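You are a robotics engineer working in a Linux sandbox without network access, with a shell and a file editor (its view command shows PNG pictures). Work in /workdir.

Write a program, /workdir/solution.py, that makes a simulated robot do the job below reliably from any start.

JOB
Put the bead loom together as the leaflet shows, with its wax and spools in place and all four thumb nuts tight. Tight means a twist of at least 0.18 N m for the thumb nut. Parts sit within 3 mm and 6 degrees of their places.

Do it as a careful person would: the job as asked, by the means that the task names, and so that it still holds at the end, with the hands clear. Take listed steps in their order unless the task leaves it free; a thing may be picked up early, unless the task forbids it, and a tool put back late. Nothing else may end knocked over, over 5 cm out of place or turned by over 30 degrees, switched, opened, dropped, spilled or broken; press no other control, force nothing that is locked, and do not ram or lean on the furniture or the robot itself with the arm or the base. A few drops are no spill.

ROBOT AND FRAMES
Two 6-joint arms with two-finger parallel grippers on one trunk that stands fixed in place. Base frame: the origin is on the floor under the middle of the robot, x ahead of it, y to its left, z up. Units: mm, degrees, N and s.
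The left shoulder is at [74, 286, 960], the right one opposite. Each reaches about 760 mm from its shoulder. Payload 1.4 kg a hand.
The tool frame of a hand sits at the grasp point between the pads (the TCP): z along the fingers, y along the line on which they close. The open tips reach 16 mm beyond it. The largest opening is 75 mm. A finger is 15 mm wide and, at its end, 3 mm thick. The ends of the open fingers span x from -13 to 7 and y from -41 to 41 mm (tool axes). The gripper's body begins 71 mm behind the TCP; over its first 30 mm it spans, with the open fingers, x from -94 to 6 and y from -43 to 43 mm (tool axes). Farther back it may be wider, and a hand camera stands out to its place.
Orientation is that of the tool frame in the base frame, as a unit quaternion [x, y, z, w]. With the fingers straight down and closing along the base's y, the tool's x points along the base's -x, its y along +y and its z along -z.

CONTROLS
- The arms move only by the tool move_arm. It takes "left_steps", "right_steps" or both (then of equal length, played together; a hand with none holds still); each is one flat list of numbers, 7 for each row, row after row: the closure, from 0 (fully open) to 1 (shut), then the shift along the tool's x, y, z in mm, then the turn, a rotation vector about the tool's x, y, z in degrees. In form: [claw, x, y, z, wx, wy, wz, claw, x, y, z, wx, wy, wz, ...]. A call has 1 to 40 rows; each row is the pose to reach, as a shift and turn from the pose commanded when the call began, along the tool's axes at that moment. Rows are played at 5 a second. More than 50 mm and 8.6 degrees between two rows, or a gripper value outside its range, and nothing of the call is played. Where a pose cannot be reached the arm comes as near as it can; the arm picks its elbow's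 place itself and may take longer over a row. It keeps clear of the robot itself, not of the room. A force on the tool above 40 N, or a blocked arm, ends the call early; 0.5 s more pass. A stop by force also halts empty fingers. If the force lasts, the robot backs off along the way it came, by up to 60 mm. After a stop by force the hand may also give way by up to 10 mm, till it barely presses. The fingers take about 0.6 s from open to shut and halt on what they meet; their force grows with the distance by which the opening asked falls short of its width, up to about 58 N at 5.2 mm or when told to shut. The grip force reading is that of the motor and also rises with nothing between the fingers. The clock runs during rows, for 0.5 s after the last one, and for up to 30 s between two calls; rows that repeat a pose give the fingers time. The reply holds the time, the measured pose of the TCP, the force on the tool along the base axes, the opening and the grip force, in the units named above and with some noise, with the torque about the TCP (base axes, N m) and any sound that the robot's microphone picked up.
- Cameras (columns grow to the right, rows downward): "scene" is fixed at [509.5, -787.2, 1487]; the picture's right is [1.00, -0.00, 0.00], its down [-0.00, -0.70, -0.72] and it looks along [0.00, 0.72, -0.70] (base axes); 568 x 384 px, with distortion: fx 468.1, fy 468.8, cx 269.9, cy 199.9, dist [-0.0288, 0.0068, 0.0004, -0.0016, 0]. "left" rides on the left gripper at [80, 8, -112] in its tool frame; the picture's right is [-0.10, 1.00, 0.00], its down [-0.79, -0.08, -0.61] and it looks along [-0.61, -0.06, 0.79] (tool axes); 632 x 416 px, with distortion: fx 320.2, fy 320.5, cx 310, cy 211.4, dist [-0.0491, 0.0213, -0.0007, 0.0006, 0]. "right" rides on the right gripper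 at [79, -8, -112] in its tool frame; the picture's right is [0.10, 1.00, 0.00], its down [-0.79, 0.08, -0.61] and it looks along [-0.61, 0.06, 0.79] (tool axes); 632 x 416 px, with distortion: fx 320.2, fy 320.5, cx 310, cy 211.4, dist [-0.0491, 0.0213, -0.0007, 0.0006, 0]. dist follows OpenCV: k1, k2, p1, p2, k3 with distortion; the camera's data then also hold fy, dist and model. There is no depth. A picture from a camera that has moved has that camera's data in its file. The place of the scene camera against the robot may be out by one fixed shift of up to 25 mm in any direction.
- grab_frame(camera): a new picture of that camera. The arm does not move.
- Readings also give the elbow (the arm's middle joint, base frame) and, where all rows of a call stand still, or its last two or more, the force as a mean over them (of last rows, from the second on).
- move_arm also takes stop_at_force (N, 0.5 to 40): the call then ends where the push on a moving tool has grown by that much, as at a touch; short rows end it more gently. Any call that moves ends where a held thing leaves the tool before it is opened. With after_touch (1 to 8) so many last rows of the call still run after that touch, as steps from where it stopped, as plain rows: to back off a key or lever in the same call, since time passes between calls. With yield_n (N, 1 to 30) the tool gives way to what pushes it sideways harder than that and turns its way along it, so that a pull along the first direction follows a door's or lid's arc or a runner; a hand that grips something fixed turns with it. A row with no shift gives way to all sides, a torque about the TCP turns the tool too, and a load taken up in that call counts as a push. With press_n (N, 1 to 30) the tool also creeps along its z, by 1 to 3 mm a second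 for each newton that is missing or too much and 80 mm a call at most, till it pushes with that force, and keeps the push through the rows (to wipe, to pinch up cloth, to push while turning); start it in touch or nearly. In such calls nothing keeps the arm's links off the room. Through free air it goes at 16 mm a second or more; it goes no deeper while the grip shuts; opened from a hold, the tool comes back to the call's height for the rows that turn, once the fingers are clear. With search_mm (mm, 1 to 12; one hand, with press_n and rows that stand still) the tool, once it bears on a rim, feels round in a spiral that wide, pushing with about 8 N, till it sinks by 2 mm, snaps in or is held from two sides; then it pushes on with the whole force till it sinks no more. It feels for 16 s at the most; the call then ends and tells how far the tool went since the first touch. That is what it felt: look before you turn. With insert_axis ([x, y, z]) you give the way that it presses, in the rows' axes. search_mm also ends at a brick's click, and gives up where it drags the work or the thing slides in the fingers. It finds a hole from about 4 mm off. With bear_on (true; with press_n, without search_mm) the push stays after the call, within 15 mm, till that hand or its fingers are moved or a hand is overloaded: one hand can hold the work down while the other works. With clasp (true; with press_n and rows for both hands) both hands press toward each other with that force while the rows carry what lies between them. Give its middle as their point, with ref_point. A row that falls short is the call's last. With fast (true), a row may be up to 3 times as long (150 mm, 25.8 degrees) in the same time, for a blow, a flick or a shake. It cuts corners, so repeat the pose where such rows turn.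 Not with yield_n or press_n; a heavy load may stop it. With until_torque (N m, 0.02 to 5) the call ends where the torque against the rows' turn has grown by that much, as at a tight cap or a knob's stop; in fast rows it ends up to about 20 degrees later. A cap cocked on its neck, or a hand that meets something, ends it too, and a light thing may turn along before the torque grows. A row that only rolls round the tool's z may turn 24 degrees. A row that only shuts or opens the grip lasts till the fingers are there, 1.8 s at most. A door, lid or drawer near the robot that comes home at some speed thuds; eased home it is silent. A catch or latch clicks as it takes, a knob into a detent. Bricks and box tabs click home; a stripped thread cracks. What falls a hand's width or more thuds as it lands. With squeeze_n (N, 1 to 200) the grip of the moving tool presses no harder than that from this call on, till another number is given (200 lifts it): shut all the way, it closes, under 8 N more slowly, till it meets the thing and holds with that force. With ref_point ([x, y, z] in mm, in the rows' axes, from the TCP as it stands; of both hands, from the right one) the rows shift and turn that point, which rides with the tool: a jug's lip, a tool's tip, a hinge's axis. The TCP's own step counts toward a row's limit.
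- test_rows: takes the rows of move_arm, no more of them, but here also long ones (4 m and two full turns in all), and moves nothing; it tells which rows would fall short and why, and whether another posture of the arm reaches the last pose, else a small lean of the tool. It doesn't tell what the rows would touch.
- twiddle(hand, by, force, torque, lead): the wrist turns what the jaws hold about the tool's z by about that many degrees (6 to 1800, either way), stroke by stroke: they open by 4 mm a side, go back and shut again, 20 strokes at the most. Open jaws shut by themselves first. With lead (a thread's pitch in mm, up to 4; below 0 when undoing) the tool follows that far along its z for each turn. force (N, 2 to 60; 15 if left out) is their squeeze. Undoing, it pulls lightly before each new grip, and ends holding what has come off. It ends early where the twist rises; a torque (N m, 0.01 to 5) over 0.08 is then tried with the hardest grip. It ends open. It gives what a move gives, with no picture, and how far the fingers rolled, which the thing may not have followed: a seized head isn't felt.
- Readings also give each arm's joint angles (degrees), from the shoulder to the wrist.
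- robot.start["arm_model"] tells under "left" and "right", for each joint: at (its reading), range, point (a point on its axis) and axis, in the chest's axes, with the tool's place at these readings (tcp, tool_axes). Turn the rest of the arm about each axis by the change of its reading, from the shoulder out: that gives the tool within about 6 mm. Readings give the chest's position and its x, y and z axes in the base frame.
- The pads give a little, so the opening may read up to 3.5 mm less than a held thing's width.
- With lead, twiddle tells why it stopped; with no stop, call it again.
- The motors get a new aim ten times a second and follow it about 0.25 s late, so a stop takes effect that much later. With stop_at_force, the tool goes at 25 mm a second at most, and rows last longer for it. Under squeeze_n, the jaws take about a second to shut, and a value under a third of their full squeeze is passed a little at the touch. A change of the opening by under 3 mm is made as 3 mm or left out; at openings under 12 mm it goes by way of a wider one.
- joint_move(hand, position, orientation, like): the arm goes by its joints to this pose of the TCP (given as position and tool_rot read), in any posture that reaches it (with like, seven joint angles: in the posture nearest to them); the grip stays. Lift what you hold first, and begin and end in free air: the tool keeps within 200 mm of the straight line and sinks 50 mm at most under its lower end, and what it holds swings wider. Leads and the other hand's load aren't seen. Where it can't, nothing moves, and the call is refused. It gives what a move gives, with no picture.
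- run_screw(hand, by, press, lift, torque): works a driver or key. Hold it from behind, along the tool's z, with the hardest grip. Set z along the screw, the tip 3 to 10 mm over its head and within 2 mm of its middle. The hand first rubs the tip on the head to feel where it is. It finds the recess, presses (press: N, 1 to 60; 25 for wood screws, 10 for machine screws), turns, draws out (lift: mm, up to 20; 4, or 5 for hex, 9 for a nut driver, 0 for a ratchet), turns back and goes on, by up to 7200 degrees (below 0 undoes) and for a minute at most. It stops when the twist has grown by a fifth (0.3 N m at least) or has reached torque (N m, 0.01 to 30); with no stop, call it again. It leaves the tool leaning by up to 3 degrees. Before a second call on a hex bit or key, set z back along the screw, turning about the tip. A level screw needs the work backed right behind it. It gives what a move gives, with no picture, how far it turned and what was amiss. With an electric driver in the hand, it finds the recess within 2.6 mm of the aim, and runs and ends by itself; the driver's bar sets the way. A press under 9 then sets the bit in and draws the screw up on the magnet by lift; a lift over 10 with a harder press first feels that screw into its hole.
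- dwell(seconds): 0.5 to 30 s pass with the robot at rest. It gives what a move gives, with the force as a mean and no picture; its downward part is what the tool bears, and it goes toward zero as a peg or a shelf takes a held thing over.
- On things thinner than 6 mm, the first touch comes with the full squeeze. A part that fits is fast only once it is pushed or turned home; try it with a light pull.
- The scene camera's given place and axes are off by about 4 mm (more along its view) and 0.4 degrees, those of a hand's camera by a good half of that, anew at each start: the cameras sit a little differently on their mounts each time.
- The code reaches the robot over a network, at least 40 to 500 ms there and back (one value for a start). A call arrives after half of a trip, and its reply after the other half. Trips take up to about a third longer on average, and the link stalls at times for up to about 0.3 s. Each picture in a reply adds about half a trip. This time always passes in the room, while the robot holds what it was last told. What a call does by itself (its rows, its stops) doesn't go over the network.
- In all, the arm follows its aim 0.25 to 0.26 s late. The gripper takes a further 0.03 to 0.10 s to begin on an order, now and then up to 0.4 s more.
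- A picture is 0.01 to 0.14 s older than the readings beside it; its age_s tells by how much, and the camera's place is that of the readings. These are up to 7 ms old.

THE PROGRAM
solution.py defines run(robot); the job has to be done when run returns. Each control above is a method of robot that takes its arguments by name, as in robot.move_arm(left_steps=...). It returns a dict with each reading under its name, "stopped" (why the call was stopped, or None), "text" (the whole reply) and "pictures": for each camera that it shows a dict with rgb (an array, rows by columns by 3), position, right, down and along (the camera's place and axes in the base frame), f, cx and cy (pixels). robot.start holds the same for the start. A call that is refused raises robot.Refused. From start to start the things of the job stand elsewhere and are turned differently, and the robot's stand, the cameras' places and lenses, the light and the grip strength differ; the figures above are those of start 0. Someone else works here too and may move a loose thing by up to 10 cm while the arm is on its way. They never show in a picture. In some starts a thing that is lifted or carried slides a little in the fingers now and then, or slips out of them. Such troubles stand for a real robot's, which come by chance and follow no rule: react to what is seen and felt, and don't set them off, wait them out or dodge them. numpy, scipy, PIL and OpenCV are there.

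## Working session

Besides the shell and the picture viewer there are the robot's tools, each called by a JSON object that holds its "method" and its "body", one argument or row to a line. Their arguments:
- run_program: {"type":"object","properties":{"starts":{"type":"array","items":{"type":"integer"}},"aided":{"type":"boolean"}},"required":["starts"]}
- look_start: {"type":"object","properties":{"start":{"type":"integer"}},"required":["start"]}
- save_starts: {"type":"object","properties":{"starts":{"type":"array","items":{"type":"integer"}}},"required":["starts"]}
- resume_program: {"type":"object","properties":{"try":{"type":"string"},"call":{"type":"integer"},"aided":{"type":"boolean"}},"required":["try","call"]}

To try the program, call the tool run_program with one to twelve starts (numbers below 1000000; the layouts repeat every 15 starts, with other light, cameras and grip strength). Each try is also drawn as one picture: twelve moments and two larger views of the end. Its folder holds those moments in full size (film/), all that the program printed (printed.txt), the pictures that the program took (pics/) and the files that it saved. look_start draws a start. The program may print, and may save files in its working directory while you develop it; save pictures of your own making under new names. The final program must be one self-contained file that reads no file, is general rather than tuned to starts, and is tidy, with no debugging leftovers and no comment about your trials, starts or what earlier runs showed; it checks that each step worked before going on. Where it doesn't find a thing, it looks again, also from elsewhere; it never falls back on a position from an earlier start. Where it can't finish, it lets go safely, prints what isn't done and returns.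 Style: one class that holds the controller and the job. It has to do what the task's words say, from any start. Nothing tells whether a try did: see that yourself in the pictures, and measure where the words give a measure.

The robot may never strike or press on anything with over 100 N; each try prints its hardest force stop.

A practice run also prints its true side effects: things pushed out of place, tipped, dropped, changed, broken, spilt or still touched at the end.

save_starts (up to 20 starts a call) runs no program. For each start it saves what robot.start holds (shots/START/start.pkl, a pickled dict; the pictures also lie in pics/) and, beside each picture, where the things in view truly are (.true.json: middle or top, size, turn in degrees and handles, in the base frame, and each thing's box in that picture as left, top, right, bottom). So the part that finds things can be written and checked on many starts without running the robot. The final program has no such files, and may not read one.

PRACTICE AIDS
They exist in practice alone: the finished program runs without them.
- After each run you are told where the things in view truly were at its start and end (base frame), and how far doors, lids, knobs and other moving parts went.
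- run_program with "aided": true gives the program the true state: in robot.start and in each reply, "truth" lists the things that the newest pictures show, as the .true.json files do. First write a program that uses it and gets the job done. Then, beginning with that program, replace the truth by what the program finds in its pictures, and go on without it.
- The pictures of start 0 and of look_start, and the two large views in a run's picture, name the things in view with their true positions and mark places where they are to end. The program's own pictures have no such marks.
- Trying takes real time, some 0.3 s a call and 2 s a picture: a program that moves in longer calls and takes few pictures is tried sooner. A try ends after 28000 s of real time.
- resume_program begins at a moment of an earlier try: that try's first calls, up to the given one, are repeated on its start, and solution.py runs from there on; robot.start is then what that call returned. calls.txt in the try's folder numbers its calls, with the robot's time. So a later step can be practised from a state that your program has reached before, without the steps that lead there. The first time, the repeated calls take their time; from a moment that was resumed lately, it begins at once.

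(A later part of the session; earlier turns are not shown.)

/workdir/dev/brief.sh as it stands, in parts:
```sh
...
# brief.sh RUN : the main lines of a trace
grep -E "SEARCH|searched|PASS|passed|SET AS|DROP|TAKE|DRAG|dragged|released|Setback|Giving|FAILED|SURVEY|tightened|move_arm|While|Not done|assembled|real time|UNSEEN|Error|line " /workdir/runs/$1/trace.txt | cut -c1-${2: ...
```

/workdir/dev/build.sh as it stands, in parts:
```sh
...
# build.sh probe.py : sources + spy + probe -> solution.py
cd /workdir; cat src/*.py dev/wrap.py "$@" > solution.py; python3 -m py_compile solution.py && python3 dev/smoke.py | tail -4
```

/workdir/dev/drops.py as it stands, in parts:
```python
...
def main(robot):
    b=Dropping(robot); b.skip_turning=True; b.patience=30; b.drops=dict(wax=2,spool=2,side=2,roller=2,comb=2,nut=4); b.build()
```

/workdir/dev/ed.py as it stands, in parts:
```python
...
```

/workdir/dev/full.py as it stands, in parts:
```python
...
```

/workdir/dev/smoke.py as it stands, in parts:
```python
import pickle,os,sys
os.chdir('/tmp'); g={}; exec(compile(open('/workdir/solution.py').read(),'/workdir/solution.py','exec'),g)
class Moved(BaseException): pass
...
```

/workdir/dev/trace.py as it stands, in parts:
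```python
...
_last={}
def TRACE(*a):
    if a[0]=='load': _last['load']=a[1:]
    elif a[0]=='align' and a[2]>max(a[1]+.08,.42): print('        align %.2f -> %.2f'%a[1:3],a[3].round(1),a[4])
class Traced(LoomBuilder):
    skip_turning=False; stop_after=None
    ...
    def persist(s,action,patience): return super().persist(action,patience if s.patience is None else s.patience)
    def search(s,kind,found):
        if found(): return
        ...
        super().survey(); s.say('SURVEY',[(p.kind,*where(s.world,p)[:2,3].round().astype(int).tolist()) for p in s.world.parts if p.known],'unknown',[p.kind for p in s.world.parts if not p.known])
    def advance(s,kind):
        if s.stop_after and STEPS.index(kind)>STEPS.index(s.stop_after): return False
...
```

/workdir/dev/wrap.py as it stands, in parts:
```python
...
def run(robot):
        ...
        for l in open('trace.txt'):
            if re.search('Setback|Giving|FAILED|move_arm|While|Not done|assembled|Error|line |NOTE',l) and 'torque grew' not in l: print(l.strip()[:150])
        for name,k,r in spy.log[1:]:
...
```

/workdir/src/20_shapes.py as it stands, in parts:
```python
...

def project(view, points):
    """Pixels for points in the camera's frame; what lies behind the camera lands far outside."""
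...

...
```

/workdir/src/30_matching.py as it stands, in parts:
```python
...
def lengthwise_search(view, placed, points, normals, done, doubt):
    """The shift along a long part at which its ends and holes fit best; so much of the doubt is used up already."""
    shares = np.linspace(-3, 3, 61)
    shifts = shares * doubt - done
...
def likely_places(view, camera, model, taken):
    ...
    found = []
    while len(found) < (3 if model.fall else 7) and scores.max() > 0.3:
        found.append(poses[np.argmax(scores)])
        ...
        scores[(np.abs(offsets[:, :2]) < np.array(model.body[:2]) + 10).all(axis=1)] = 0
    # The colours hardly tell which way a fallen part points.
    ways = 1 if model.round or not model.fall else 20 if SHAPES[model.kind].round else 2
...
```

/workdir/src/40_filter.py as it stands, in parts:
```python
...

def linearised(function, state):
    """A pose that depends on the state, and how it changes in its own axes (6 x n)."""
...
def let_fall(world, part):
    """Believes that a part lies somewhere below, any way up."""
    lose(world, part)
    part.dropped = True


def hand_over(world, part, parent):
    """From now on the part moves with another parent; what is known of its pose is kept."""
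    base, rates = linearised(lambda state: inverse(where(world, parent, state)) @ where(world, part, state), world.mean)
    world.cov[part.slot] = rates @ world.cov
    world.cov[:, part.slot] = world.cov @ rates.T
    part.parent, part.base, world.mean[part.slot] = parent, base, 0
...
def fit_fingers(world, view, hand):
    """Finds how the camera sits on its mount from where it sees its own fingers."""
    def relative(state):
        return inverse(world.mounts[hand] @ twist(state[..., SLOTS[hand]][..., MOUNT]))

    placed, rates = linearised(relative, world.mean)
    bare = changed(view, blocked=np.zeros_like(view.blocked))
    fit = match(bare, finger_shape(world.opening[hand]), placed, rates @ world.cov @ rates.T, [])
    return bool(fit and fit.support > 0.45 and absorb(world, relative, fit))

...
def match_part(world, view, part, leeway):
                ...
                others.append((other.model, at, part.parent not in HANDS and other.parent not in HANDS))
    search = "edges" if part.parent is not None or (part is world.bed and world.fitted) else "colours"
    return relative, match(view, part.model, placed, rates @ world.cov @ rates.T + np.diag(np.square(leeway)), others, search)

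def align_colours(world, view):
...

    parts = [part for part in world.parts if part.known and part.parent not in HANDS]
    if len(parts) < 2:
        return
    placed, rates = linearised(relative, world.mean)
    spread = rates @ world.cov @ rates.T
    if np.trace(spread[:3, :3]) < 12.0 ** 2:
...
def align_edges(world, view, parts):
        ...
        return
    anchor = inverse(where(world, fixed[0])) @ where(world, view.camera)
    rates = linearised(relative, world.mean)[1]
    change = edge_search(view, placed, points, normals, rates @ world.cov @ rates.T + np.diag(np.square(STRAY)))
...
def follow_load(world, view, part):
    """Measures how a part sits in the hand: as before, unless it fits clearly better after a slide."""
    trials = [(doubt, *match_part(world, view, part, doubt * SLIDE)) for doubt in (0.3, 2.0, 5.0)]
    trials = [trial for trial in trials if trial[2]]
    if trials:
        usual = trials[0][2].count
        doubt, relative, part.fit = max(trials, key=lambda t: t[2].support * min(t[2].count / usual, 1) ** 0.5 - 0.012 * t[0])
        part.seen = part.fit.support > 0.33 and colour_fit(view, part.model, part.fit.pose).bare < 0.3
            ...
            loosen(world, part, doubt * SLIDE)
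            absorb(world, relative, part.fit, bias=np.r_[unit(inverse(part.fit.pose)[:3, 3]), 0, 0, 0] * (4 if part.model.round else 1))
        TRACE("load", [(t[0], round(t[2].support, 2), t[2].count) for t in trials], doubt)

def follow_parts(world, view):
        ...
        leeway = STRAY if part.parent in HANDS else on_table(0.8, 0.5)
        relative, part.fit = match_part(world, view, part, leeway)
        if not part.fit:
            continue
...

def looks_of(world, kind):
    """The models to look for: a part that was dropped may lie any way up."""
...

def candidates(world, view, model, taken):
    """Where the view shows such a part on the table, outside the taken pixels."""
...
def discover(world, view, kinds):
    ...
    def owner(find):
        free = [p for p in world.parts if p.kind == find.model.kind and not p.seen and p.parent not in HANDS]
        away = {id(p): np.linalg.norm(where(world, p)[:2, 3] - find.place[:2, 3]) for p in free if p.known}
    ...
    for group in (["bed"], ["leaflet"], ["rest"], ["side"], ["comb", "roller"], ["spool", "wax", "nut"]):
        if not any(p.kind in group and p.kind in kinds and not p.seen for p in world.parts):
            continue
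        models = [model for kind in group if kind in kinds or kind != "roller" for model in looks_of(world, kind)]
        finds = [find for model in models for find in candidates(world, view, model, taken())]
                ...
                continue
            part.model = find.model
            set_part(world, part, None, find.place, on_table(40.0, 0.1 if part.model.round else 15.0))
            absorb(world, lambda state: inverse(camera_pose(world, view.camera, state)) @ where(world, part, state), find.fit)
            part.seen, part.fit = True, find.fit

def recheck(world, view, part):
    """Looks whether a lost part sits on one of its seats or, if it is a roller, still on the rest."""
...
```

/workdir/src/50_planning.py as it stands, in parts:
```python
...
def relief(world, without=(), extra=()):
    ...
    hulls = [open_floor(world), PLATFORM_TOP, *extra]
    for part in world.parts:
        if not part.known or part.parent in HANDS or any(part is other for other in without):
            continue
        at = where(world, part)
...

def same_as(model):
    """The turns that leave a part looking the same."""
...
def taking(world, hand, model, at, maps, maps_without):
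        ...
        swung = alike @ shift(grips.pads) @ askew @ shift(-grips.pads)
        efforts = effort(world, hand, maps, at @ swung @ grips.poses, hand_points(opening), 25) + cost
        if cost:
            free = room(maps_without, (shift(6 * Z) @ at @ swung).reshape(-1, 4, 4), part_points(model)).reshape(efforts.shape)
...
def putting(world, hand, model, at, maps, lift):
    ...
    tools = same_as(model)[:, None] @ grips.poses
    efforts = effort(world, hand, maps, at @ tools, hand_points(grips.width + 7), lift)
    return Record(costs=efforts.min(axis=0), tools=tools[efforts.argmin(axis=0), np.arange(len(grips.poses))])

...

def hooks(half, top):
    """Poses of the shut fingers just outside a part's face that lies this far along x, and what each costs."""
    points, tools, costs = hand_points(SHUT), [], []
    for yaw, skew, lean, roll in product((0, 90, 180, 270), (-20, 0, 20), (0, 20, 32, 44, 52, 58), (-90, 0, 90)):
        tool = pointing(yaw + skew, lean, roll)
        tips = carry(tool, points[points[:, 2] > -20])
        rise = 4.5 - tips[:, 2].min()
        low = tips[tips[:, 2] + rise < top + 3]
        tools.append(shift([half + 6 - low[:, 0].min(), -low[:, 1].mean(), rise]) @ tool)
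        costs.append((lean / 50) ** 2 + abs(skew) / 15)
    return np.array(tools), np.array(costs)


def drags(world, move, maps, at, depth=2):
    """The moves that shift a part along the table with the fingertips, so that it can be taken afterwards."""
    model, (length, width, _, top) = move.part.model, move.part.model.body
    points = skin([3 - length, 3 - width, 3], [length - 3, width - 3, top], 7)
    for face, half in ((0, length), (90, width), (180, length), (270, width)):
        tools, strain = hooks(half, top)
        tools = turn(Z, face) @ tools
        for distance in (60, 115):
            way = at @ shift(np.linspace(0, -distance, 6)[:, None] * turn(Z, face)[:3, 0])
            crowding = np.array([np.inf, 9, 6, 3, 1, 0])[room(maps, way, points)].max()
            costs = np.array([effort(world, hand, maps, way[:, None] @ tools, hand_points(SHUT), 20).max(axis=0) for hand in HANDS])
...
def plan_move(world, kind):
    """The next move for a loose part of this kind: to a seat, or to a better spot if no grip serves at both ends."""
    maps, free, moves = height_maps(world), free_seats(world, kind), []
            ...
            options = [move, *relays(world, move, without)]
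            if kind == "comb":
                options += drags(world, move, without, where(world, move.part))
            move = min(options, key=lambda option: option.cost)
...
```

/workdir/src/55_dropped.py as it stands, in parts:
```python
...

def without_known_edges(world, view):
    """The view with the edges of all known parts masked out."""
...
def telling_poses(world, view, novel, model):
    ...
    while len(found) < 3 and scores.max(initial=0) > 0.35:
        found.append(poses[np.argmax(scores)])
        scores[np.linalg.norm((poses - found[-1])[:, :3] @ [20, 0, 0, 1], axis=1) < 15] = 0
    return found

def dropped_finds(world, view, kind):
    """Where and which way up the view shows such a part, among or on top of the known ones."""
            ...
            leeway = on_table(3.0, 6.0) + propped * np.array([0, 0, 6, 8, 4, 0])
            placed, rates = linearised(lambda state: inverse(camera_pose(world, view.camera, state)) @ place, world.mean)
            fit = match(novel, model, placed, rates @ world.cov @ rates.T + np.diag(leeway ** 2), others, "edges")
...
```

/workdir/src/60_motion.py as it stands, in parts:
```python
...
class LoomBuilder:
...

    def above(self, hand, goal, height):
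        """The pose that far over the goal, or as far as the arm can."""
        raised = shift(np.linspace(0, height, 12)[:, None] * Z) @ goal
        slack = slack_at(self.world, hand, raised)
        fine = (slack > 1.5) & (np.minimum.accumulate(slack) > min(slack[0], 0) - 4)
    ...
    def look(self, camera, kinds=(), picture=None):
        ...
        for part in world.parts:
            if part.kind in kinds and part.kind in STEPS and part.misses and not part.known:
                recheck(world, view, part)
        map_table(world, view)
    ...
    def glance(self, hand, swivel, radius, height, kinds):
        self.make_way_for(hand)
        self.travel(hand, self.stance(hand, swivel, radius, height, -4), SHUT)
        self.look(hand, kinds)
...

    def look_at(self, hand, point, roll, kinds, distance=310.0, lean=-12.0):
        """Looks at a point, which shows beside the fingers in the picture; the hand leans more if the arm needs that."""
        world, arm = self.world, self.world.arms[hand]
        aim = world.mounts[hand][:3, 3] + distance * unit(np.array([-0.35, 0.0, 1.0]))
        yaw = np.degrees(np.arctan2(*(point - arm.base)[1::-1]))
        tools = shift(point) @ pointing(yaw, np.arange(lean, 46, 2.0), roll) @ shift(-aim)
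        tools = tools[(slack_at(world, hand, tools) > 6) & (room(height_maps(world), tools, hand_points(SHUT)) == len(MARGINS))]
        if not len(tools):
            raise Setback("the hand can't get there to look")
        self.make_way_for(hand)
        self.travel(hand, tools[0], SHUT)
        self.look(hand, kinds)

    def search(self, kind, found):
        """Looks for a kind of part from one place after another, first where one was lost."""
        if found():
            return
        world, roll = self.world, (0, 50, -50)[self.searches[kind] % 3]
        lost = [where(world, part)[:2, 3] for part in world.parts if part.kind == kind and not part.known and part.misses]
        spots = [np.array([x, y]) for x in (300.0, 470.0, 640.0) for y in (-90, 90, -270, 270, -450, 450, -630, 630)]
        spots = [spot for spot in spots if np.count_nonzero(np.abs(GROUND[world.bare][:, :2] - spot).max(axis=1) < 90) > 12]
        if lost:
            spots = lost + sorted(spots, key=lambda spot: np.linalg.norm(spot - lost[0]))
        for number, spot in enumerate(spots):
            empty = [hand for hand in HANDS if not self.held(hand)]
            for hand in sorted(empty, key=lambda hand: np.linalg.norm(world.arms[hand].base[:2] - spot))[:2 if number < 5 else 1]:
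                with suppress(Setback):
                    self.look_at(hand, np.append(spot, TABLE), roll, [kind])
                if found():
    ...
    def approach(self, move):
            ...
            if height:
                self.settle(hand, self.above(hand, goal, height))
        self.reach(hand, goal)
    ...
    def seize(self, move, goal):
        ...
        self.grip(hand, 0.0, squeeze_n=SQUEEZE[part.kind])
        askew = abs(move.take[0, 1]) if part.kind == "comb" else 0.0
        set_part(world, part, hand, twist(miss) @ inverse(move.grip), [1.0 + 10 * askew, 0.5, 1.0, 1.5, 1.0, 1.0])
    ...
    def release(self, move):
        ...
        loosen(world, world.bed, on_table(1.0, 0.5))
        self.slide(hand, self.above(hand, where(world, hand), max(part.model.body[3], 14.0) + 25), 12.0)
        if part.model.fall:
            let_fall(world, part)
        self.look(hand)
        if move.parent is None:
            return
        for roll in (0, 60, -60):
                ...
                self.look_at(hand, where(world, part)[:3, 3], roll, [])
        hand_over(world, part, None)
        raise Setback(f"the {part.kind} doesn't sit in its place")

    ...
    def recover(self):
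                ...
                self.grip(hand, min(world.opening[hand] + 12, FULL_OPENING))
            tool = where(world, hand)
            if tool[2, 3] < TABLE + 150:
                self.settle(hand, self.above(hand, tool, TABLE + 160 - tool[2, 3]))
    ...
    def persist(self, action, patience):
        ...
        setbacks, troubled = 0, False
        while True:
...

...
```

```bash
cd /workdir/dev && cat > /tmp/e.py <<'E'
from ed import *
D='src/55_dropped.py'
s=open('/workdir/'+D).read(); s=s[:s.index('def dropped_finds')]+'''def guesses(world, view, novel, kind):
    """Where a dropped part may be, as (model, parent, place, leeway): on a seat, stuck on its way there, or lying about."""
    for seat in free_seats(world, kind):
        yield SHAPES[kind], world.bed, seat, SEATED
        yield SHAPES[kind], None, shift(8 * Z) @ where(world, world.bed) @ seat, PROPPED
    for model in [SHAPES[kind], *FALLEN.get(kind, [])]:
        for place in telling_poses(world, view, novel, model):
            level = SHAPES[kind].round or (place @ inverse(model.resting))[2, 3] < TABLE + 1
            yield model, None, place, on_table(3.0, 6.0) if level else PROPPED


def find_dropped(world, view, kind):
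    """The guess that a hand's view bears out best, if any; it is sure if the view shows the part well and nearly whole."""
    camera, novel, finds = camera_pose(world, view.camera), without_known_edges(world, view), []
    others = [(part.model, inverse(camera) @ where(world, part), False) for part in world.parts if part.known]
    for model, parent, place, leeway in guesses(world, view, novel, kind):
        placed, rates = linearised(in_view(world, view, parent, place), world.mean)
        fit = match(novel, model, placed, rates @ world.cov @ rates.T + np.diag(leeway ** 2), others, "edges")
        if fit:
            colours = colour_fit(view, model, fit.pose)
            whole = len(visible_edges(unmasked(view), model, fit.pose, [(model, fit.pose)])[0])
            if fit.support > 0.45 and fit.count > 0.45 * whole and colours.own > 0.6 and colours.bare < 0.15:
                finds.append(Record(model=model, parent=parent, place=place, leeway=leeway, fit=fit,
                                    middle=carry(camera @ fit.pose, model.inside.mean(axis=0)),
                                    quality=fit.support + colours.score + 0.05 * (parent is world.bed),
                                    sure=fit.support > 0.5 and colours.seen > 0.8))
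    return max(finds, key=lambda find: find.quality, default=None)


def adopt(world, view, part, find):
    """Believes that a dropped part is where it has been found."""
    part.model = find.model
    if find.parent is world.bed:
        return fit_in(world, part, find.place)
    set_part(world, part, None, find.place, find.leeway * [3, 3, 1, 1, 1, 0.02 if part.model.round else 2])
    absorb(world, in_view(world, view, part), find.fit)
'''
s=s.replace('''def without_known_edges''','''# How far a part may be from a guess: on its seat, and lying on other things.
SEATED, PROPPED = np.array([1.0, 1.0, 0.7, 0.3, 0.5, 0.5]), np.array([3.0, 3.0, 6.0, 8.0, 4.0, 6.0])


def without_known_edges''')
open('/workdir/'+D,'w').write(s)

sub(S,'''def project(view''','''def unmasked(view):
    return changed(view, blocked=np.zeros_like(view.blocked), edges={})


def project(view''')
sub(F,'''    bare = changed(view, blocked=np.zeros_like(view.blocked))
    fit = match(bare, finger''','''    fit = match(unmasked(view), finger''')
sub(F,'''def linearised(''','''def in_view(world, view, thing, place=np.eye(4)):
    """The pose of a thing, or of a place on it, in the camera's frame, as a function of the state."""
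    return lambda state: inverse(camera_pose(world, view.camera, state)) @ where(world, thing, state) @ place


def linearised(''')
sub(F,'''    """Believes that a part lies somewhere below, any way up."""
    lose(world, part)
    part.dropped = True
''','''    """Believes that a part lies somewhere below, any way up."""
    lose(world, part)
    count_as_dropped(world, part.kind)


def count_as_dropped(world, kind):
    """From now on any unknown part of this kind is looked for as a dropped one."""
    for part in world.parts:
        part.dropped |= part.kind == kind and kind in ENTRY and not part.known
''')
sub(F,'''    def relative(state):
        return inverse(camera_pose(world, view.camera, state)) @ where(world, part, state)

    def box''','''    def box''')
sub(F,'''    placed, rates = linearised(relative, world.mean)
    back, (low''','''    placed, rates = linearised(in_view(world, view, part), world.mean)
    back, (low''')
sub(F,'''part.parent is not None or (part is world.bed and world.fitted) else "colours"
    return relative, match(''','''part.parent is not None or part.dropped or (part is world.bed and world.fitted) else "colours"
    return match(''')
sub(F,'''    def relative(state):
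        return inverse(camera_pose(world, view.camera, state)) @ where(world, parts[0], state)

    parts = [part for part in world.parts if part.known and part.parent not in HANDS]
    if len(parts) < 2:
        return
''','''    parts = [part for part in world.parts if part.known and part.parent not in HANDS]
    if len(parts) < 2:
        return
    relative = in_view(world, view, parts[0])
''')
sub(F,'''    def relative(state):
        return inverse(camera_pose(world, view.camera, state)) @ where(world, fixed[0], state) @ anchor

''','')
sub(F,'''    anchor = inverse(where(world, fixed[0])) @ where(world, view.camera)
''','''    relative = in_view(world, view, fixed[0], inverse(where(world, fixed[0])) @ where(world, view.camera))
''')
sub(F,'''(doubt, *match_part(world, view, part, doubt * SLIDE)) for doubt in (0.3, 2.0, 5.0)]
    trials = [trial for trial in trials if trial[2]]
    if trials:
        usual = trials[0][2].count
        doubt, relative, part.fit = max(trials, key=lambda t: t[2].support * min(t[2].count / usual, 1) ** 0.5 - 0.012 * t[0])''',
'''(doubt, match_part(world, view, part, doubt * SLIDE)) for doubt in (0.3, 2.0, 5.0)]
    trials = [(doubt, fit) for doubt, fit in trials if fit]
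    if trials:
        usual = trials[0][1].count
        doubt, part.fit = trials[np.argmax([fit.support * min(fit.count / usual, 1) ** 0.5 - 0.012 * doubt for doubt, fit in trials])]''')
sub(F,'''            absorb(world, relative, part.fit, bias=np.r_[unit(inverse(part.fit.pose)[:3, 3]), 0, 0, 0] * (4 if part.model.round else 1))
        TRACE("load", [(t[0], round(t[2].support, 2), t[2].count) for t in trials], doubt)''',
'''            depth = np.r_[unit(inverse(part.fit.pose)[:3, 3]), 0, 0, 0]
            absorb(world, in_view(world, view, part), part.fit, bias=depth * (4 if part.model.round else 1))
        TRACE("load", [(t[0], round(t[1].support, 2), t[1].count) for t in trials], doubt)''')
sub(F,'''        relative, part.fit = match_part(world, view, part, leeway)
''','''        relative, part.fit = in_view(world, view, part), match_part(world, view, part, leeway)
''')
between(F,'def looks_of','def candidates','')
sub(F,'''linearised(lambda state: inverse(camera_pose(world, view.camera, state)) @ place, world.mean)''','''linearised(in_view(world, view, None, place), world.mean)''')
sub(F,'''and not p.seen and p.parent not in HANDS]''','''and not (p.seen or p.dropped or p.parent in HANDS)]''')
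sub(F,'''        if not any(p.kind in group and p.kind in kinds and not p.seen for p in world.parts):''','''        if not any(p.kind in group and p.kind in kinds and not (p.seen or p.dropped) for p in world.parts):''')
sub(F,'''[model for kind in group if kind in kinds or kind != "roller" for model in looks_of(world, kind)]''','''[world.bed.model if kind == "bed" else SHAPES[kind] for kind in group if kind in kinds or kind != "roller"]''')
sub(F,'''            part.model = find.model
''','')
sub(F,'''absorb(world, lambda state: inverse(camera_pose(world, view.camera, state)) @ where(world, part, state), find.fit)''','''absorb(world, in_view(world, view, part), find.fit)''')
between(F,'def recheck','def TRACE','''def check_rest(world, view, roller):
    """Looks whether a lost roller lies on the rest."""
    last = where(world, roller)
    for slot in vacant(world, "roller", world.rest, REST_SLOTS):
        set_part(world, roller, world.rest, slot, [3.0, 1.0, 0.7, 0.3, 0.5, 0.5])
        fit = match_part(world, view, roller, np.zeros(6))
        colours = fit and colour_fit(view, roller.model, fit.pose)
        if fit and fit.count > 40 and fit.support > 0.42 and colours.own > 0.5 and colours.seen > 0.6:
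            return absorb(world, in_view(world, view, roller), fit)
    lose(world, roller, last)


''')
between(M,'''    while len(found) < (3 if model.fall else 7)''','''        found.append(poses[np.argmax(scores)])
        offsets''','''    while len(found) < 7 and scores.max() > 0.3:
''')
s=open('/workdir/'+M).read(); s=s[:s.index('    # The colours hardly tell')]+'    return [place @ model.resting for place in found]\n'; open('/workdir/'+M,'w').write(s)

# planning
sub(P,'''hand_points(opening), 25) + cost
''','''hand_points(opening), 25) + cost + 4 * alike[..., 2, 1] ** 2
''')
sub(P,'''hand_points(grips.width + 7), lift)
''','''hand_points(grips.width + 7), lift) + 4 * tools[..., 2, 1] ** 2
''')
between(P,'def hooks','''    for face, half in''','''def hooks(half, top):
    """Poses of the shut fingers just outside a part's face that lies this far along x, and what each costs.

    A part that is just higher than the bed may also be hooked near its top.
    """
    points, tools, costs = hand_points(SHUT), [], []
    levels = (4.5, top - 6) if BED_TOP + 7 < top < 35 else (4.5,)
    for level, yaw, skew, lean, roll in product(levels, (0, 90, 180, 270), (-20, 0, 20), (0, 20, 32, 44, 52, 58), (-90, 0, 90)):
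        tool = pointing(yaw + skew, lean, roll)
        tips = carry(tool, points[points[:, 2] > -20])
        rise = level - tips[:, 2].min()
        low = tips[tips[:, 2] + rise < top + 3]
        tools.append(shift([half + 6 - low[:, 0].min(), -low[:, 1].mean(), rise]) @ tool)
        costs.append((lean / 50) ** 2 + abs(skew) / 15 + (level > 5))
    return np.array(tools), np.array(costs)


def drags(world, move, maps, at, depth=2):
    """The moves that shift a part along the table with the fingertips, so that it can be taken afterwards."""
    model, foot = move.part.model, inverse(move.part.model.resting)
    (length, width, _), top = model.corners.max(axis=0), hold_on(model)[1] + model.resting[2, 3]
    points = carry(foot, skin([3 - length, 3 - width, 3], [length - 3, width - 3, top], 7))
''')
sub(P,'''        tools = turn(Z, face) @ tools
''','''        tools = foot @ turn(Z, face) @ tools
''')
between(P,'''    """The next move for a loose part of this kind''','''    shares = ''','''    """The next move for a loose part of this kind, a dropped one first: to a seat, or to a better spot if no grip serves at both ends."""
    loose = [part for part in world.parts if part.kind == kind and part.known and part.parent is not world.bed]
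    stray, free, moves = [part for part in loose if part.dropped][:1], free_seats(world, kind), []
    maps, clear, bed = height_maps(world), height_maps(world, stray), where(world, world.bed)
    puts = [{hand: putting(world, hand, SHAPES[kind], bed @ seat, clear, ENTRY[kind] + 8) for hand in HANDS} for seat in free]
    for part in stray or loose:
        without = height_maps(world, [part])
        takes = {hand: taking(world, hand, part.model, where(world, part), maps, without) for hand in HANDS}
        moves.append([cheapest_move(part, takes, put, world.bed, seat) for put, seat in zip(puts, free)])
''')
sub(P,'''            if kind == "comb":
''','''            if kind == "comb" or stray:
''')
sub(P,'''def same_as(''','''def way_out(tool):
    """The direction in which the open fingers rise past what lies between them."""
    return unit(Z - tool[:3, 1] * tool[2, 1])


def same_as(''')

# motion
sub(O,'''    def above(self, hand, goal, height):''','''    def above(self, hand, goal, height, way=Z):''')
sub(O,'''[:, None] * Z) @ goal
        slack''','''[:, None] * way / way[2]) @ goal
        slack''')
sub(O,'''            if part.kind in kinds and part.kind in STEPS and part.misses and not part.known:
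                recheck(world, view, part)''','''            if part.kind == "roller" and part.kind in kinds and part.misses and not part.known and camera != "scene":
                check_rest(world, view, part)''')
between(O,'    def look_at','    def search','''    def look_at(self, hand, point, roll, kinds, distance=310.0, lean=-12.0):
        """Looks at a point, which shows beside the fingers in the picture; the hand leans more or keeps farther off if it has to."""
        world, arm = self.world, self.world.arms[hand]
        leans, distances = np.array(sorted(product(np.arange(lean, 46, 2.0), distance + np.arange(0, 91, 30)), key=lambda pair: pair[0] + pair[1] / 2)).T
        aims = world.mounts[hand][:3, 3] + distances[:, None] * unit(np.array([-0.35, 0.0, 1.0]))
        tools = shift(point) @ pointing(np.degrees(np.arctan2(*(point - arm.base)[1::-1])), leans, roll) @ shift(-aims)
        tools = tools[(slack_at(world, hand, tools) > 6) & (room(height_maps(world), tools, hand_points(SHUT)) == len(MARGINS))]
        if not len(tools):
            raise Setback("the hand can't get there to look")
        self.make_way_for(hand)
        self.travel(hand, tools[0], SHUT)
        return self.look(hand, kinds)

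    def scan(self, hand, point, roll, kind):
        """Looks for a kind of part round a point; what may be a dropped one is looked at again from close by."""
        world, view = self.world, self.look_at(hand, point, roll, [kind])
        part = next((part for part in world.parts if part.kind == kind and part.dropped and not part.known), None)
        find = part and find_dropped(world, view, kind)
        for lean, swing in ((14, 0), (-12, 0), (0, 60)) if find else ():
            with suppress(Setback):
                view = self.look_at(hand, find.middle, roll + swing, [], 200 + find.model.body[0], lean)
                closer = find_dropped(world, view, kind)
                if closer and closer.sure:
                    return adopt(world, view, part, closer)
                find = closer or find

''')
sub(O,'''self.look_at(hand, np.append(spot, TABLE), roll, [kind])''','''self.scan(hand, np.append(spot, TABLE), roll, kind)''')
sub(O,'''            for part in world.parts:
                part.dropped |= part.kind == kind and not part.known
''','''            count_as_dropped(world, kind)
''')
sub(O,'''        self.make_way_for(hand)
        self.travel(hand, self.above(hand, planned, clear + 45), move.opening)''','''        way = way_out(planned) if part.kind == "roller" and move.grip is not None else Z
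        self.make_way_for(hand)
        self.travel(hand, self.above(hand, planned, clear + 45, way), move.opening)''')
sub(O,'''self.settle(hand, self.above(hand, goal, height))''','''self.settle(hand, self.above(hand, goal, height, way))''')
sub(O,'''        askew = abs(move.take[0, 1])''','''        if part.dropped and not self.grips(hand, part):
            let_fall(world, part)
            raise Setback(f"the fingers have missed the {part.kind}")
        askew = abs(move.take[0, 1])''')
sub(O,'''        self.slide(hand, self.above(hand, where(world, hand), max(part.model.body[3], 14.0) + 25), 12.0)''',
'''        tool = where(world, hand)
        self.slide(hand, self.above(hand, tool, max(part.model.body[3], 14.0) + 25, way_out(tool)), 12.0)''')
sub(O,'''        hand_over(world, part, None)
        raise Setback(f"the {part.kind} doesn't sit''','''        let_fall(world, part)
        raise Setback(f"the {part.kind} doesn't sit''')
sub(O,'''        setbacks, troubled = 0, False
        while True:''','''        setbacks, troubled = 0, False
        for _ in range(6 * patience):''')
sub(O,'''                if setbacks > patience:
                    raise
''','''                if setbacks > patience:
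                    raise
        raise Deadlock("a step doesn't come to an end")
''')
E
PYTHONPATH=. python3 /tmp/e.py && cd .. && dev/build.sh dev/trace.py dev/full.py; grep -n "relative" src/*.py | cut -c1-140; cat dev/smoke.py | head -30
```

```text
real time 5 cpu 7
smoke ok
src/40_filter.py:136:def absorb(world, relative, fit, limit=np.inf, bias=np.zeros(6)):
src/40_filter.py:140:        predicted, rates = linearised(relative, state)
src/40_filter.py:156:    def relative(state):
src/40_filter.py:159:    placed, rates = linearised(relative, world.mean)
src/40_filter.py:161:    return bool(fit and fit.support > 0.45 and absorb(world, relative, fit))
src/40_filter.py:211:    relative = in_view(world, view, parts[0])
src/40_filter.py:212:    placed, rates = linearised(relative, world.mean)
src/40_filter.py:223:        absorb(world, relative, Record(pose=placed, curvature=change.T @ change / len(change) / 2.0 ** 2, slope=np.zero
src/40_filter.py:239:    relative = in_view(world, view, fixed[0], inverse(where(world, fixed[0])) @ where(world, view.camera))
src/40_filter.py:240:    rates = linearised(relative, world.mean)[1]
src/40_filter.py:247:        if not absorb(world, relative, fit, limit=9):
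src/40_filter.py:250:            absorb(world, relative, fit)
src/40_filter.py:286:        relative, part.fit = in_view(world, view, part), match_part(world, view, part, leeway)
src/40_filter.py:291:            if not absorb(world, relative, part.fit, limit=16):
src/40_filter.py:293:                absorb(world, relative, part.fit)
src/50_planning.py:210:    """The hand and the longest clockwise run of tool poses, relative to a nut on this seat, with which to turn it.""
import pickle,os,sys
os.chdir('/tmp'); g={}; exec(compile(open('/workdir/solution.py').read(),'/workdir/solution.py','exec'),g)
class Moved(BaseException): pass
class R:
    start=pickle.load(open('/workdir/shots/1/start.pkl','rb'))
    class Refused(Exception): pass
    def move_arm(s,**k): raise Moved
try: g['run'](R())
except Moved: print('smoke ok')
```

```bash
cd /workdir/dev && cat > /tmp/e.py <<'E'
from ed import *
sub(O,'''        tool = where(world, hand)
        self.slide(hand, self.above(hand, tool, max(part.model.body[3], 14.0) + 25, way_out(tool)), 12.0)
        if part.model.fall:
            let_fall(world, part)
''','''        if part.model.fall:
            let_fall(world, part)
        tool = where(world, hand)
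        self.slide(hand, self.above(hand, tool, max(part.model.body[3], 14.0) + 25, way_out(tool)), 12.0)
''')
sub(T,'''class Traced(''','''_find=find_dropped
def find_dropped(world,view,kind):
    t=time.time(); f=_find(world,view,kind)
    print('      find',kind,'%.0fs'%(time.time()-t),f and (f.model.fall,'SEAT'*bool(f.parent),f.middle.round().tolist(),'tilt %.0f'%tilt(camera_pose(world,view.camera)@f.fit.pose),'d %.0f s %.2f q %.2f'%(np.linalg.norm(f.fit.pose[:3,3]),f.fit.support,f.quality),bool(f.sure)))
    return f
class Traced(''')
D='dev/drops.py'
between(D,'    def search','    def advance','''    forget={}
    def release(s,m):
        super().release(m); w,p=s.world,m.part
        if m.parent and s.forget.get(p.kind,0)>0 and len(free_seats(w,p.kind))==0:
            s.forget[p.kind]-=1; w.fitted=[q for q in w.fitted if q is not p]; w.bed.model=SHAPES['bed']
            for q in w.fitted: w.bed.model=joined(w.bed.model,q.model,q.base)
            if not any(q is p for q in w.parts): w.parts.append(p)
            let_fall(w,p); s.say('DROP FORGOT',p.kind)
''')
sub(D,'b.build()','b.forget=dict.fromkeys(STEPS,1); b.build()')
sub('dev/wrap.py',"""and 'torque grew' not in l: print""","""and 'torque grew' not in l and 'stopped on its way' not in l: print""")
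E
PYTHONPATH=. python3 /tmp/e.py && cd .. && cat > dev/resume.py <<'E'
def main(robot): start_traced(robot,'/workdir/runs/044_start59/ck_212.pkl',skip_turning=True,patience=4,stop_after='roller').build()
E
dev/build.sh dev/trace.py dev/resume.py
```

```text
real time 0 cpu 1
smoke ok
```

{"method": "resume_program", "body": {
  "try": "044_start59",
  "call": 212,
  "aided": true
}}

```text
start 59: the program ran to its end; ended at 515 s after 51 calls; force stops 0; side effects: none; picture: runs/045_start59/film.png
truly, at the start (base frame, mm): loom bed middle [455.0, 70.0, 784.0], turned -81.0 degrees; thread wax middle [551.0, -235.0, 750.0], turned 178.0 degrees; warp spool middle [357.0, -370.0, 760.0], turned -14.0 degrees; loom side middle [667.0, 314.0, 763.0], turned -95.0 degrees; warp roller middle [465.0, 362.0, 763.0], turned -92.0 degrees; comb bar middle [485.0, -183.0, 749.0], turned -93.0 degrees; warp spool middle [359.0, -283.0, 760.0], turned 103.0 degrees; loom side middle [645.0, -144.0, 763.0], turned -99.0 degrees; warp roller middle [464.0, 302.0, 763.0], turned -92.0 degrees; comb bar middle [550.0, -355.0, 749.0], turned 88.0 degrees; thumb nut middle [649.0, 30.0, 748.0], turned 119.0 degrees; thumb nut middle [310.0, 95.0, 748.0], turned -70.0 degrees; thumb nut middle [321.0, -184.0, 748.0], turned -107.0 degrees; thumb nut middle [307.0, -75.0, 748.0], turned -114.0 degrees; roller rest middle [464.0, 333.0, 753.0], turned -92.0 degrees
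truly, at the end (base frame, mm): loom bed middle [455.0, 69.0, 784.0], turned -81.0 degrees; thread wax middle [456.0, 69.0, 768.0], turned -142.0 degrees; warp spool middle [464.0, 21.0, 778.0], turned -134.0 degrees; loom side middle [505.0, 78.0, 781.0], turned 99.0 degrees; warp roller middle [476.0, -47.0, 789.0], turned -81.0 degrees; comb bar middle [485.0, -183.0, 749.0], turned -93.0 degrees; warp spool middle [448.0, 118.0, 778.0], turned 83.0 degrees; loom side middle [406.0, 61.0, 781.0], turned -80.0 degrees; warp roller middle [436.0, 185.0, 789.0], turned 99.0 degrees; comb bar middle [550.0, -355.0, 749.0], turned 88.0 degrees; thumb nut middle [649.0, 30.0, 748.0], turned 119.0 degrees; thumb nut middle [310.0, 95.0, 748.0], turned -70.0 degrees; thumb nut middle [307.0, -75.0, 748.0], turned -114.0 degrees; roller rest middle [460.0, 332.0, 753.0], turned -93.0 degrees
Not done: 2 x comb not in place; 4 x nut not in place; 4 x nut not tight.
real time 109 cpu 51
```

```bash
cd /workdir && sed -i 's/"SEARCH|/"find |SEARCH|/' dev/brief.sh && dev/brief.sh 045_start59 200; cat > dev/resume.py <<'E'
def main(robot): start_traced(robot,'/workdir/runs/044_start56/ck_233.pkl',skip_turning=True,patience=4,stop_after='roller').build()
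E
dev/build.sh dev/trace.py dev/resume.py
```

```text
[212 0s] SEARCH roller [([476.0, -47.0, 789.0], -80.0, 9), ([423.0, 242.0, 753.0], 90.0, 109)]
      find roller 3s (0, '', [429.0, 245.0, 755.0], 'tilt 0', 'd 293 s 0.67 q 1.32', True)
      find roller 5s (0, '', [422.0, 246.0, 755.0], 'tilt 0', 'd 239 s 0.64 q 1.31', True)
[216 398s]   searched [(0, [425.0, 246.0, 753.0], 0, None)] [([476.0, -47.0, 789.0], -80.0, 9), ([423.0, 242.0, 753.0], 90.0, 109)]
[216 398s] DRAG left cost 12.7 lean 0 at [425. 246. 753.] -> [540. 246.] joints [  3.  23. 133.  23.  90.  93.] true ([423.0, 242.0, 753.0], 90.0, 109)
[224 430s] SEARCH roller [([476.0, -47.0, 789.0], -80.0, 9), ([528.0, 243.0, 753.0], 92.0, 117)]
      find roller 2s (0, '', [526.0, 247.0, 755.0], 'tilt 0', 'd 296 s 0.68 q 1.33', True)
      find roller 2s (0, '', [526.0, 246.0, 755.0], 'tilt 0', 'd 240 s 0.65 q 1.30', True)
[228 438s]   searched [(0, [530.0, 247.0, 753.0], 2, None)] [([476.0, -47.0, 789.0], -80.0, 9), ([528.0, 243.0, 753.0], 92.0, 117)]
[228 438s]   dragged to [530. 247. 753.] 2.0 ([528.0, 243.0, 753.0], 92.0, 117)
[228 438s] DRAG left cost 12.7 lean 20 at [530. 247. 753.] -> [589. 249.] joints [  5.  37. 104.  37.  70. -82.] true ([528.0, 243.0, 753.0], 92.0, 117)
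[236 468s] SEARCH roller [([476.0, -47.0, 789.0], -80.0, 9), ([577.0, 243.0, 753.0], 91.0, 117)]
      find roller 2s (0, '', [576.0, 246.0, 755.0], 'tilt 0', 'd 296 s 0.67 q 1.34', True)
      find roller 2s (0, '', [576.0, 246.0, 755.0], 'tilt 0', 'd 240 s 0.65 q 1.32', True)
[240 475s]   searched [(0, [579.0, 246.0, 753.0], 1, None)] [([476.0, -47.0, 789.0], -80.0, 9), ([577.0, 243.0, 753.0], 91.0, 117)]
[240 475s]   dragged to [579. 246. 753.] 1.0 ([577.0, 243.0, 753.0], 91.0, 117)
[240 475s] TAKE roller left cost 1.2 lean 20 grip [-6.  0.  8.] askew [0. 0.] at [579. 246. 753.] -> seat [-118.    0.] true ([577.0, 243.0, 753.0], 91.0, 117)
[261 508s]   released bed68 res81 nut67 ([436.0, 185.0, 789.0], 99.0, 116) bed [([455.0, 69.0, 784.0], -81.0, 0)]
Not done: 2 x comb not in place; 4 x nut not in place; 4 x nut not tight.
real time 0 cpu 1
smoke ok
```

{"method": "resume_program", "body": {
  "try": "044_start56",
  "call": 233,
  "aided": true
}}

```text
start 56: the program ran to its end; ended at 610 s after 109 calls; force stops 0; side effects: none; picture: runs/046_start56/film.png
truly, at the start (base frame, mm): loom bed middle [410.0, -10.0, 784.0], turned -90.0 degrees; thread wax middle [255.0, -15.0, 750.0], turned -139.0 degrees; warp spool middle [359.0, -344.0, 760.0], turned 79.0 degrees; loom side middle [579.0, 248.0, 763.0], turned 59.0 degrees; warp roller middle [330.0, 322.0, 763.0], turned -81.0 degrees; comb bar middle [357.0, -438.0, 749.0], turned -139.0 degrees; warp spool middle [246.0, -249.0, 760.0], turned 147.0 degrees; loom side middle [527.0, -259.0, 763.0], turned -97.0 degrees; warp roller middle [339.0, 263.0, 763.0], turned -81.0 degrees; comb bar middle [624.0, -253.0, 749.0], turned -164.0 degrees; thumb nut middle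 [267.0, -141.0, 748.0], turned -174.0 degrees; thumb nut middle [250.0, -194.0, 748.0], turned 87.0 degrees; thumb nut middle [429.0, -208.0, 748.0], turned 37.0 degrees; thumb nut middle [345.0, -235.0, 748.0], turned 144.0 degrees; roller rest middle [334.0, 293.0, 753.0], turned -81.0 degrees
truly, at the end (base frame, mm): loom bed middle [410.0, -10.0, 784.0], turned -90.0 degrees; thread wax middle [410.0, -11.0, 768.0], turned 82.0 degrees; warp spool middle [410.0, -59.0, 778.0], turned 144.0 degrees; loom side middle [460.0, -11.0, 781.0], turned -89.0 degrees; warp roller middle [409.0, 107.0, 789.0], turned -90.0 degrees; comb bar middle [357.0, -438.0, 749.0], turned -139.0 degrees; warp spool middle [410.0, 39.0, 778.0], turned -15.0 degrees; loom side middle [360.0, -11.0, 781.0], turned -90.0 degrees; warp roller middle [409.0, -129.0, 789.0], turned -90.0 degrees; comb bar middle [624.0, -253.0, 749.0], turned -164.0 degrees; thumb nut middle [267.0, -141.0, 748.0], turned -174.0 degrees; thumb nut middle [250.0, -194.0, 748.0], turned 87.0 degrees; thumb nut middle [429.0, -208.0, 748.0], turned 37.0 degrees; thumb nut middle [345.0, -235.0, 748.0], turned 144.0 degrees; roller rest middle [334.0, 293.0, 753.0], turned -81.0 degrees
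Setback: a roller can't be found.
Not done: 2 x comb not in place; 4 x nut not in place; 4 x nut not tight.
real time 158 cpu 39
```

```bash
cd /workdir && dev/brief.sh 046_start56 170 | head -30
```

```text
[233 0s] SEARCH roller [([409.0, 104.0, 802.0], -91.0, 27), ([409.0, -129.0, 789.0], -90.0, 4)]
[314 562s]   searched [] [([409.0, 104.0, 802.0], -91.0, 27), ([409.0, -129.0, 789.0], -90.0, 4)]
Setback: a roller can't be found.
[314 562s] SEARCH roller [([409.0, 104.0, 802.0], -91.0, 27), ([409.0, -129.0, 789.0], -90.0, 4)]
      find roller 2s (0, '', [406.0, 104.0, 804.0], 'tilt 7', 'd 258 s 0.72 q 1.13', True)
      find roller 2s (0, '', [405.0, 105.0, 805.0], 'tilt 8', 'd 245 s 0.69 q 1.13', True)
[318 570s]   searched [(0, [409.0, 105.0, 802.0], 4, None)] [([409.0, 104.0, 802.0], -91.0, 27), ([409.0, -129.0, 789.0], -90.0, 4)]
[318 570s] TAKE roller left cost 0.9 lean 14 grip [-5.  0.  8.] askew [0. 0.] at [409. 105. 802.] -> seat [-118.    0.] true ([409.0, 104.0, 802.0], -91.0, 27)
[340 603s]   released bed69 res81 com80 ([409.0, 107.0, 789.0], -90.0, 27) bed [([410.0, -10.0, 784.0], -90.0, 0)]
Not done: 2 x comb not in place; 4 x nut not in place; 4 x nut not tight.
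```

```bash
cd /workdir && dev/build.sh dev/trace.py dev/drops.py
```

```text
real time 5 cpu 7
smoke ok
```

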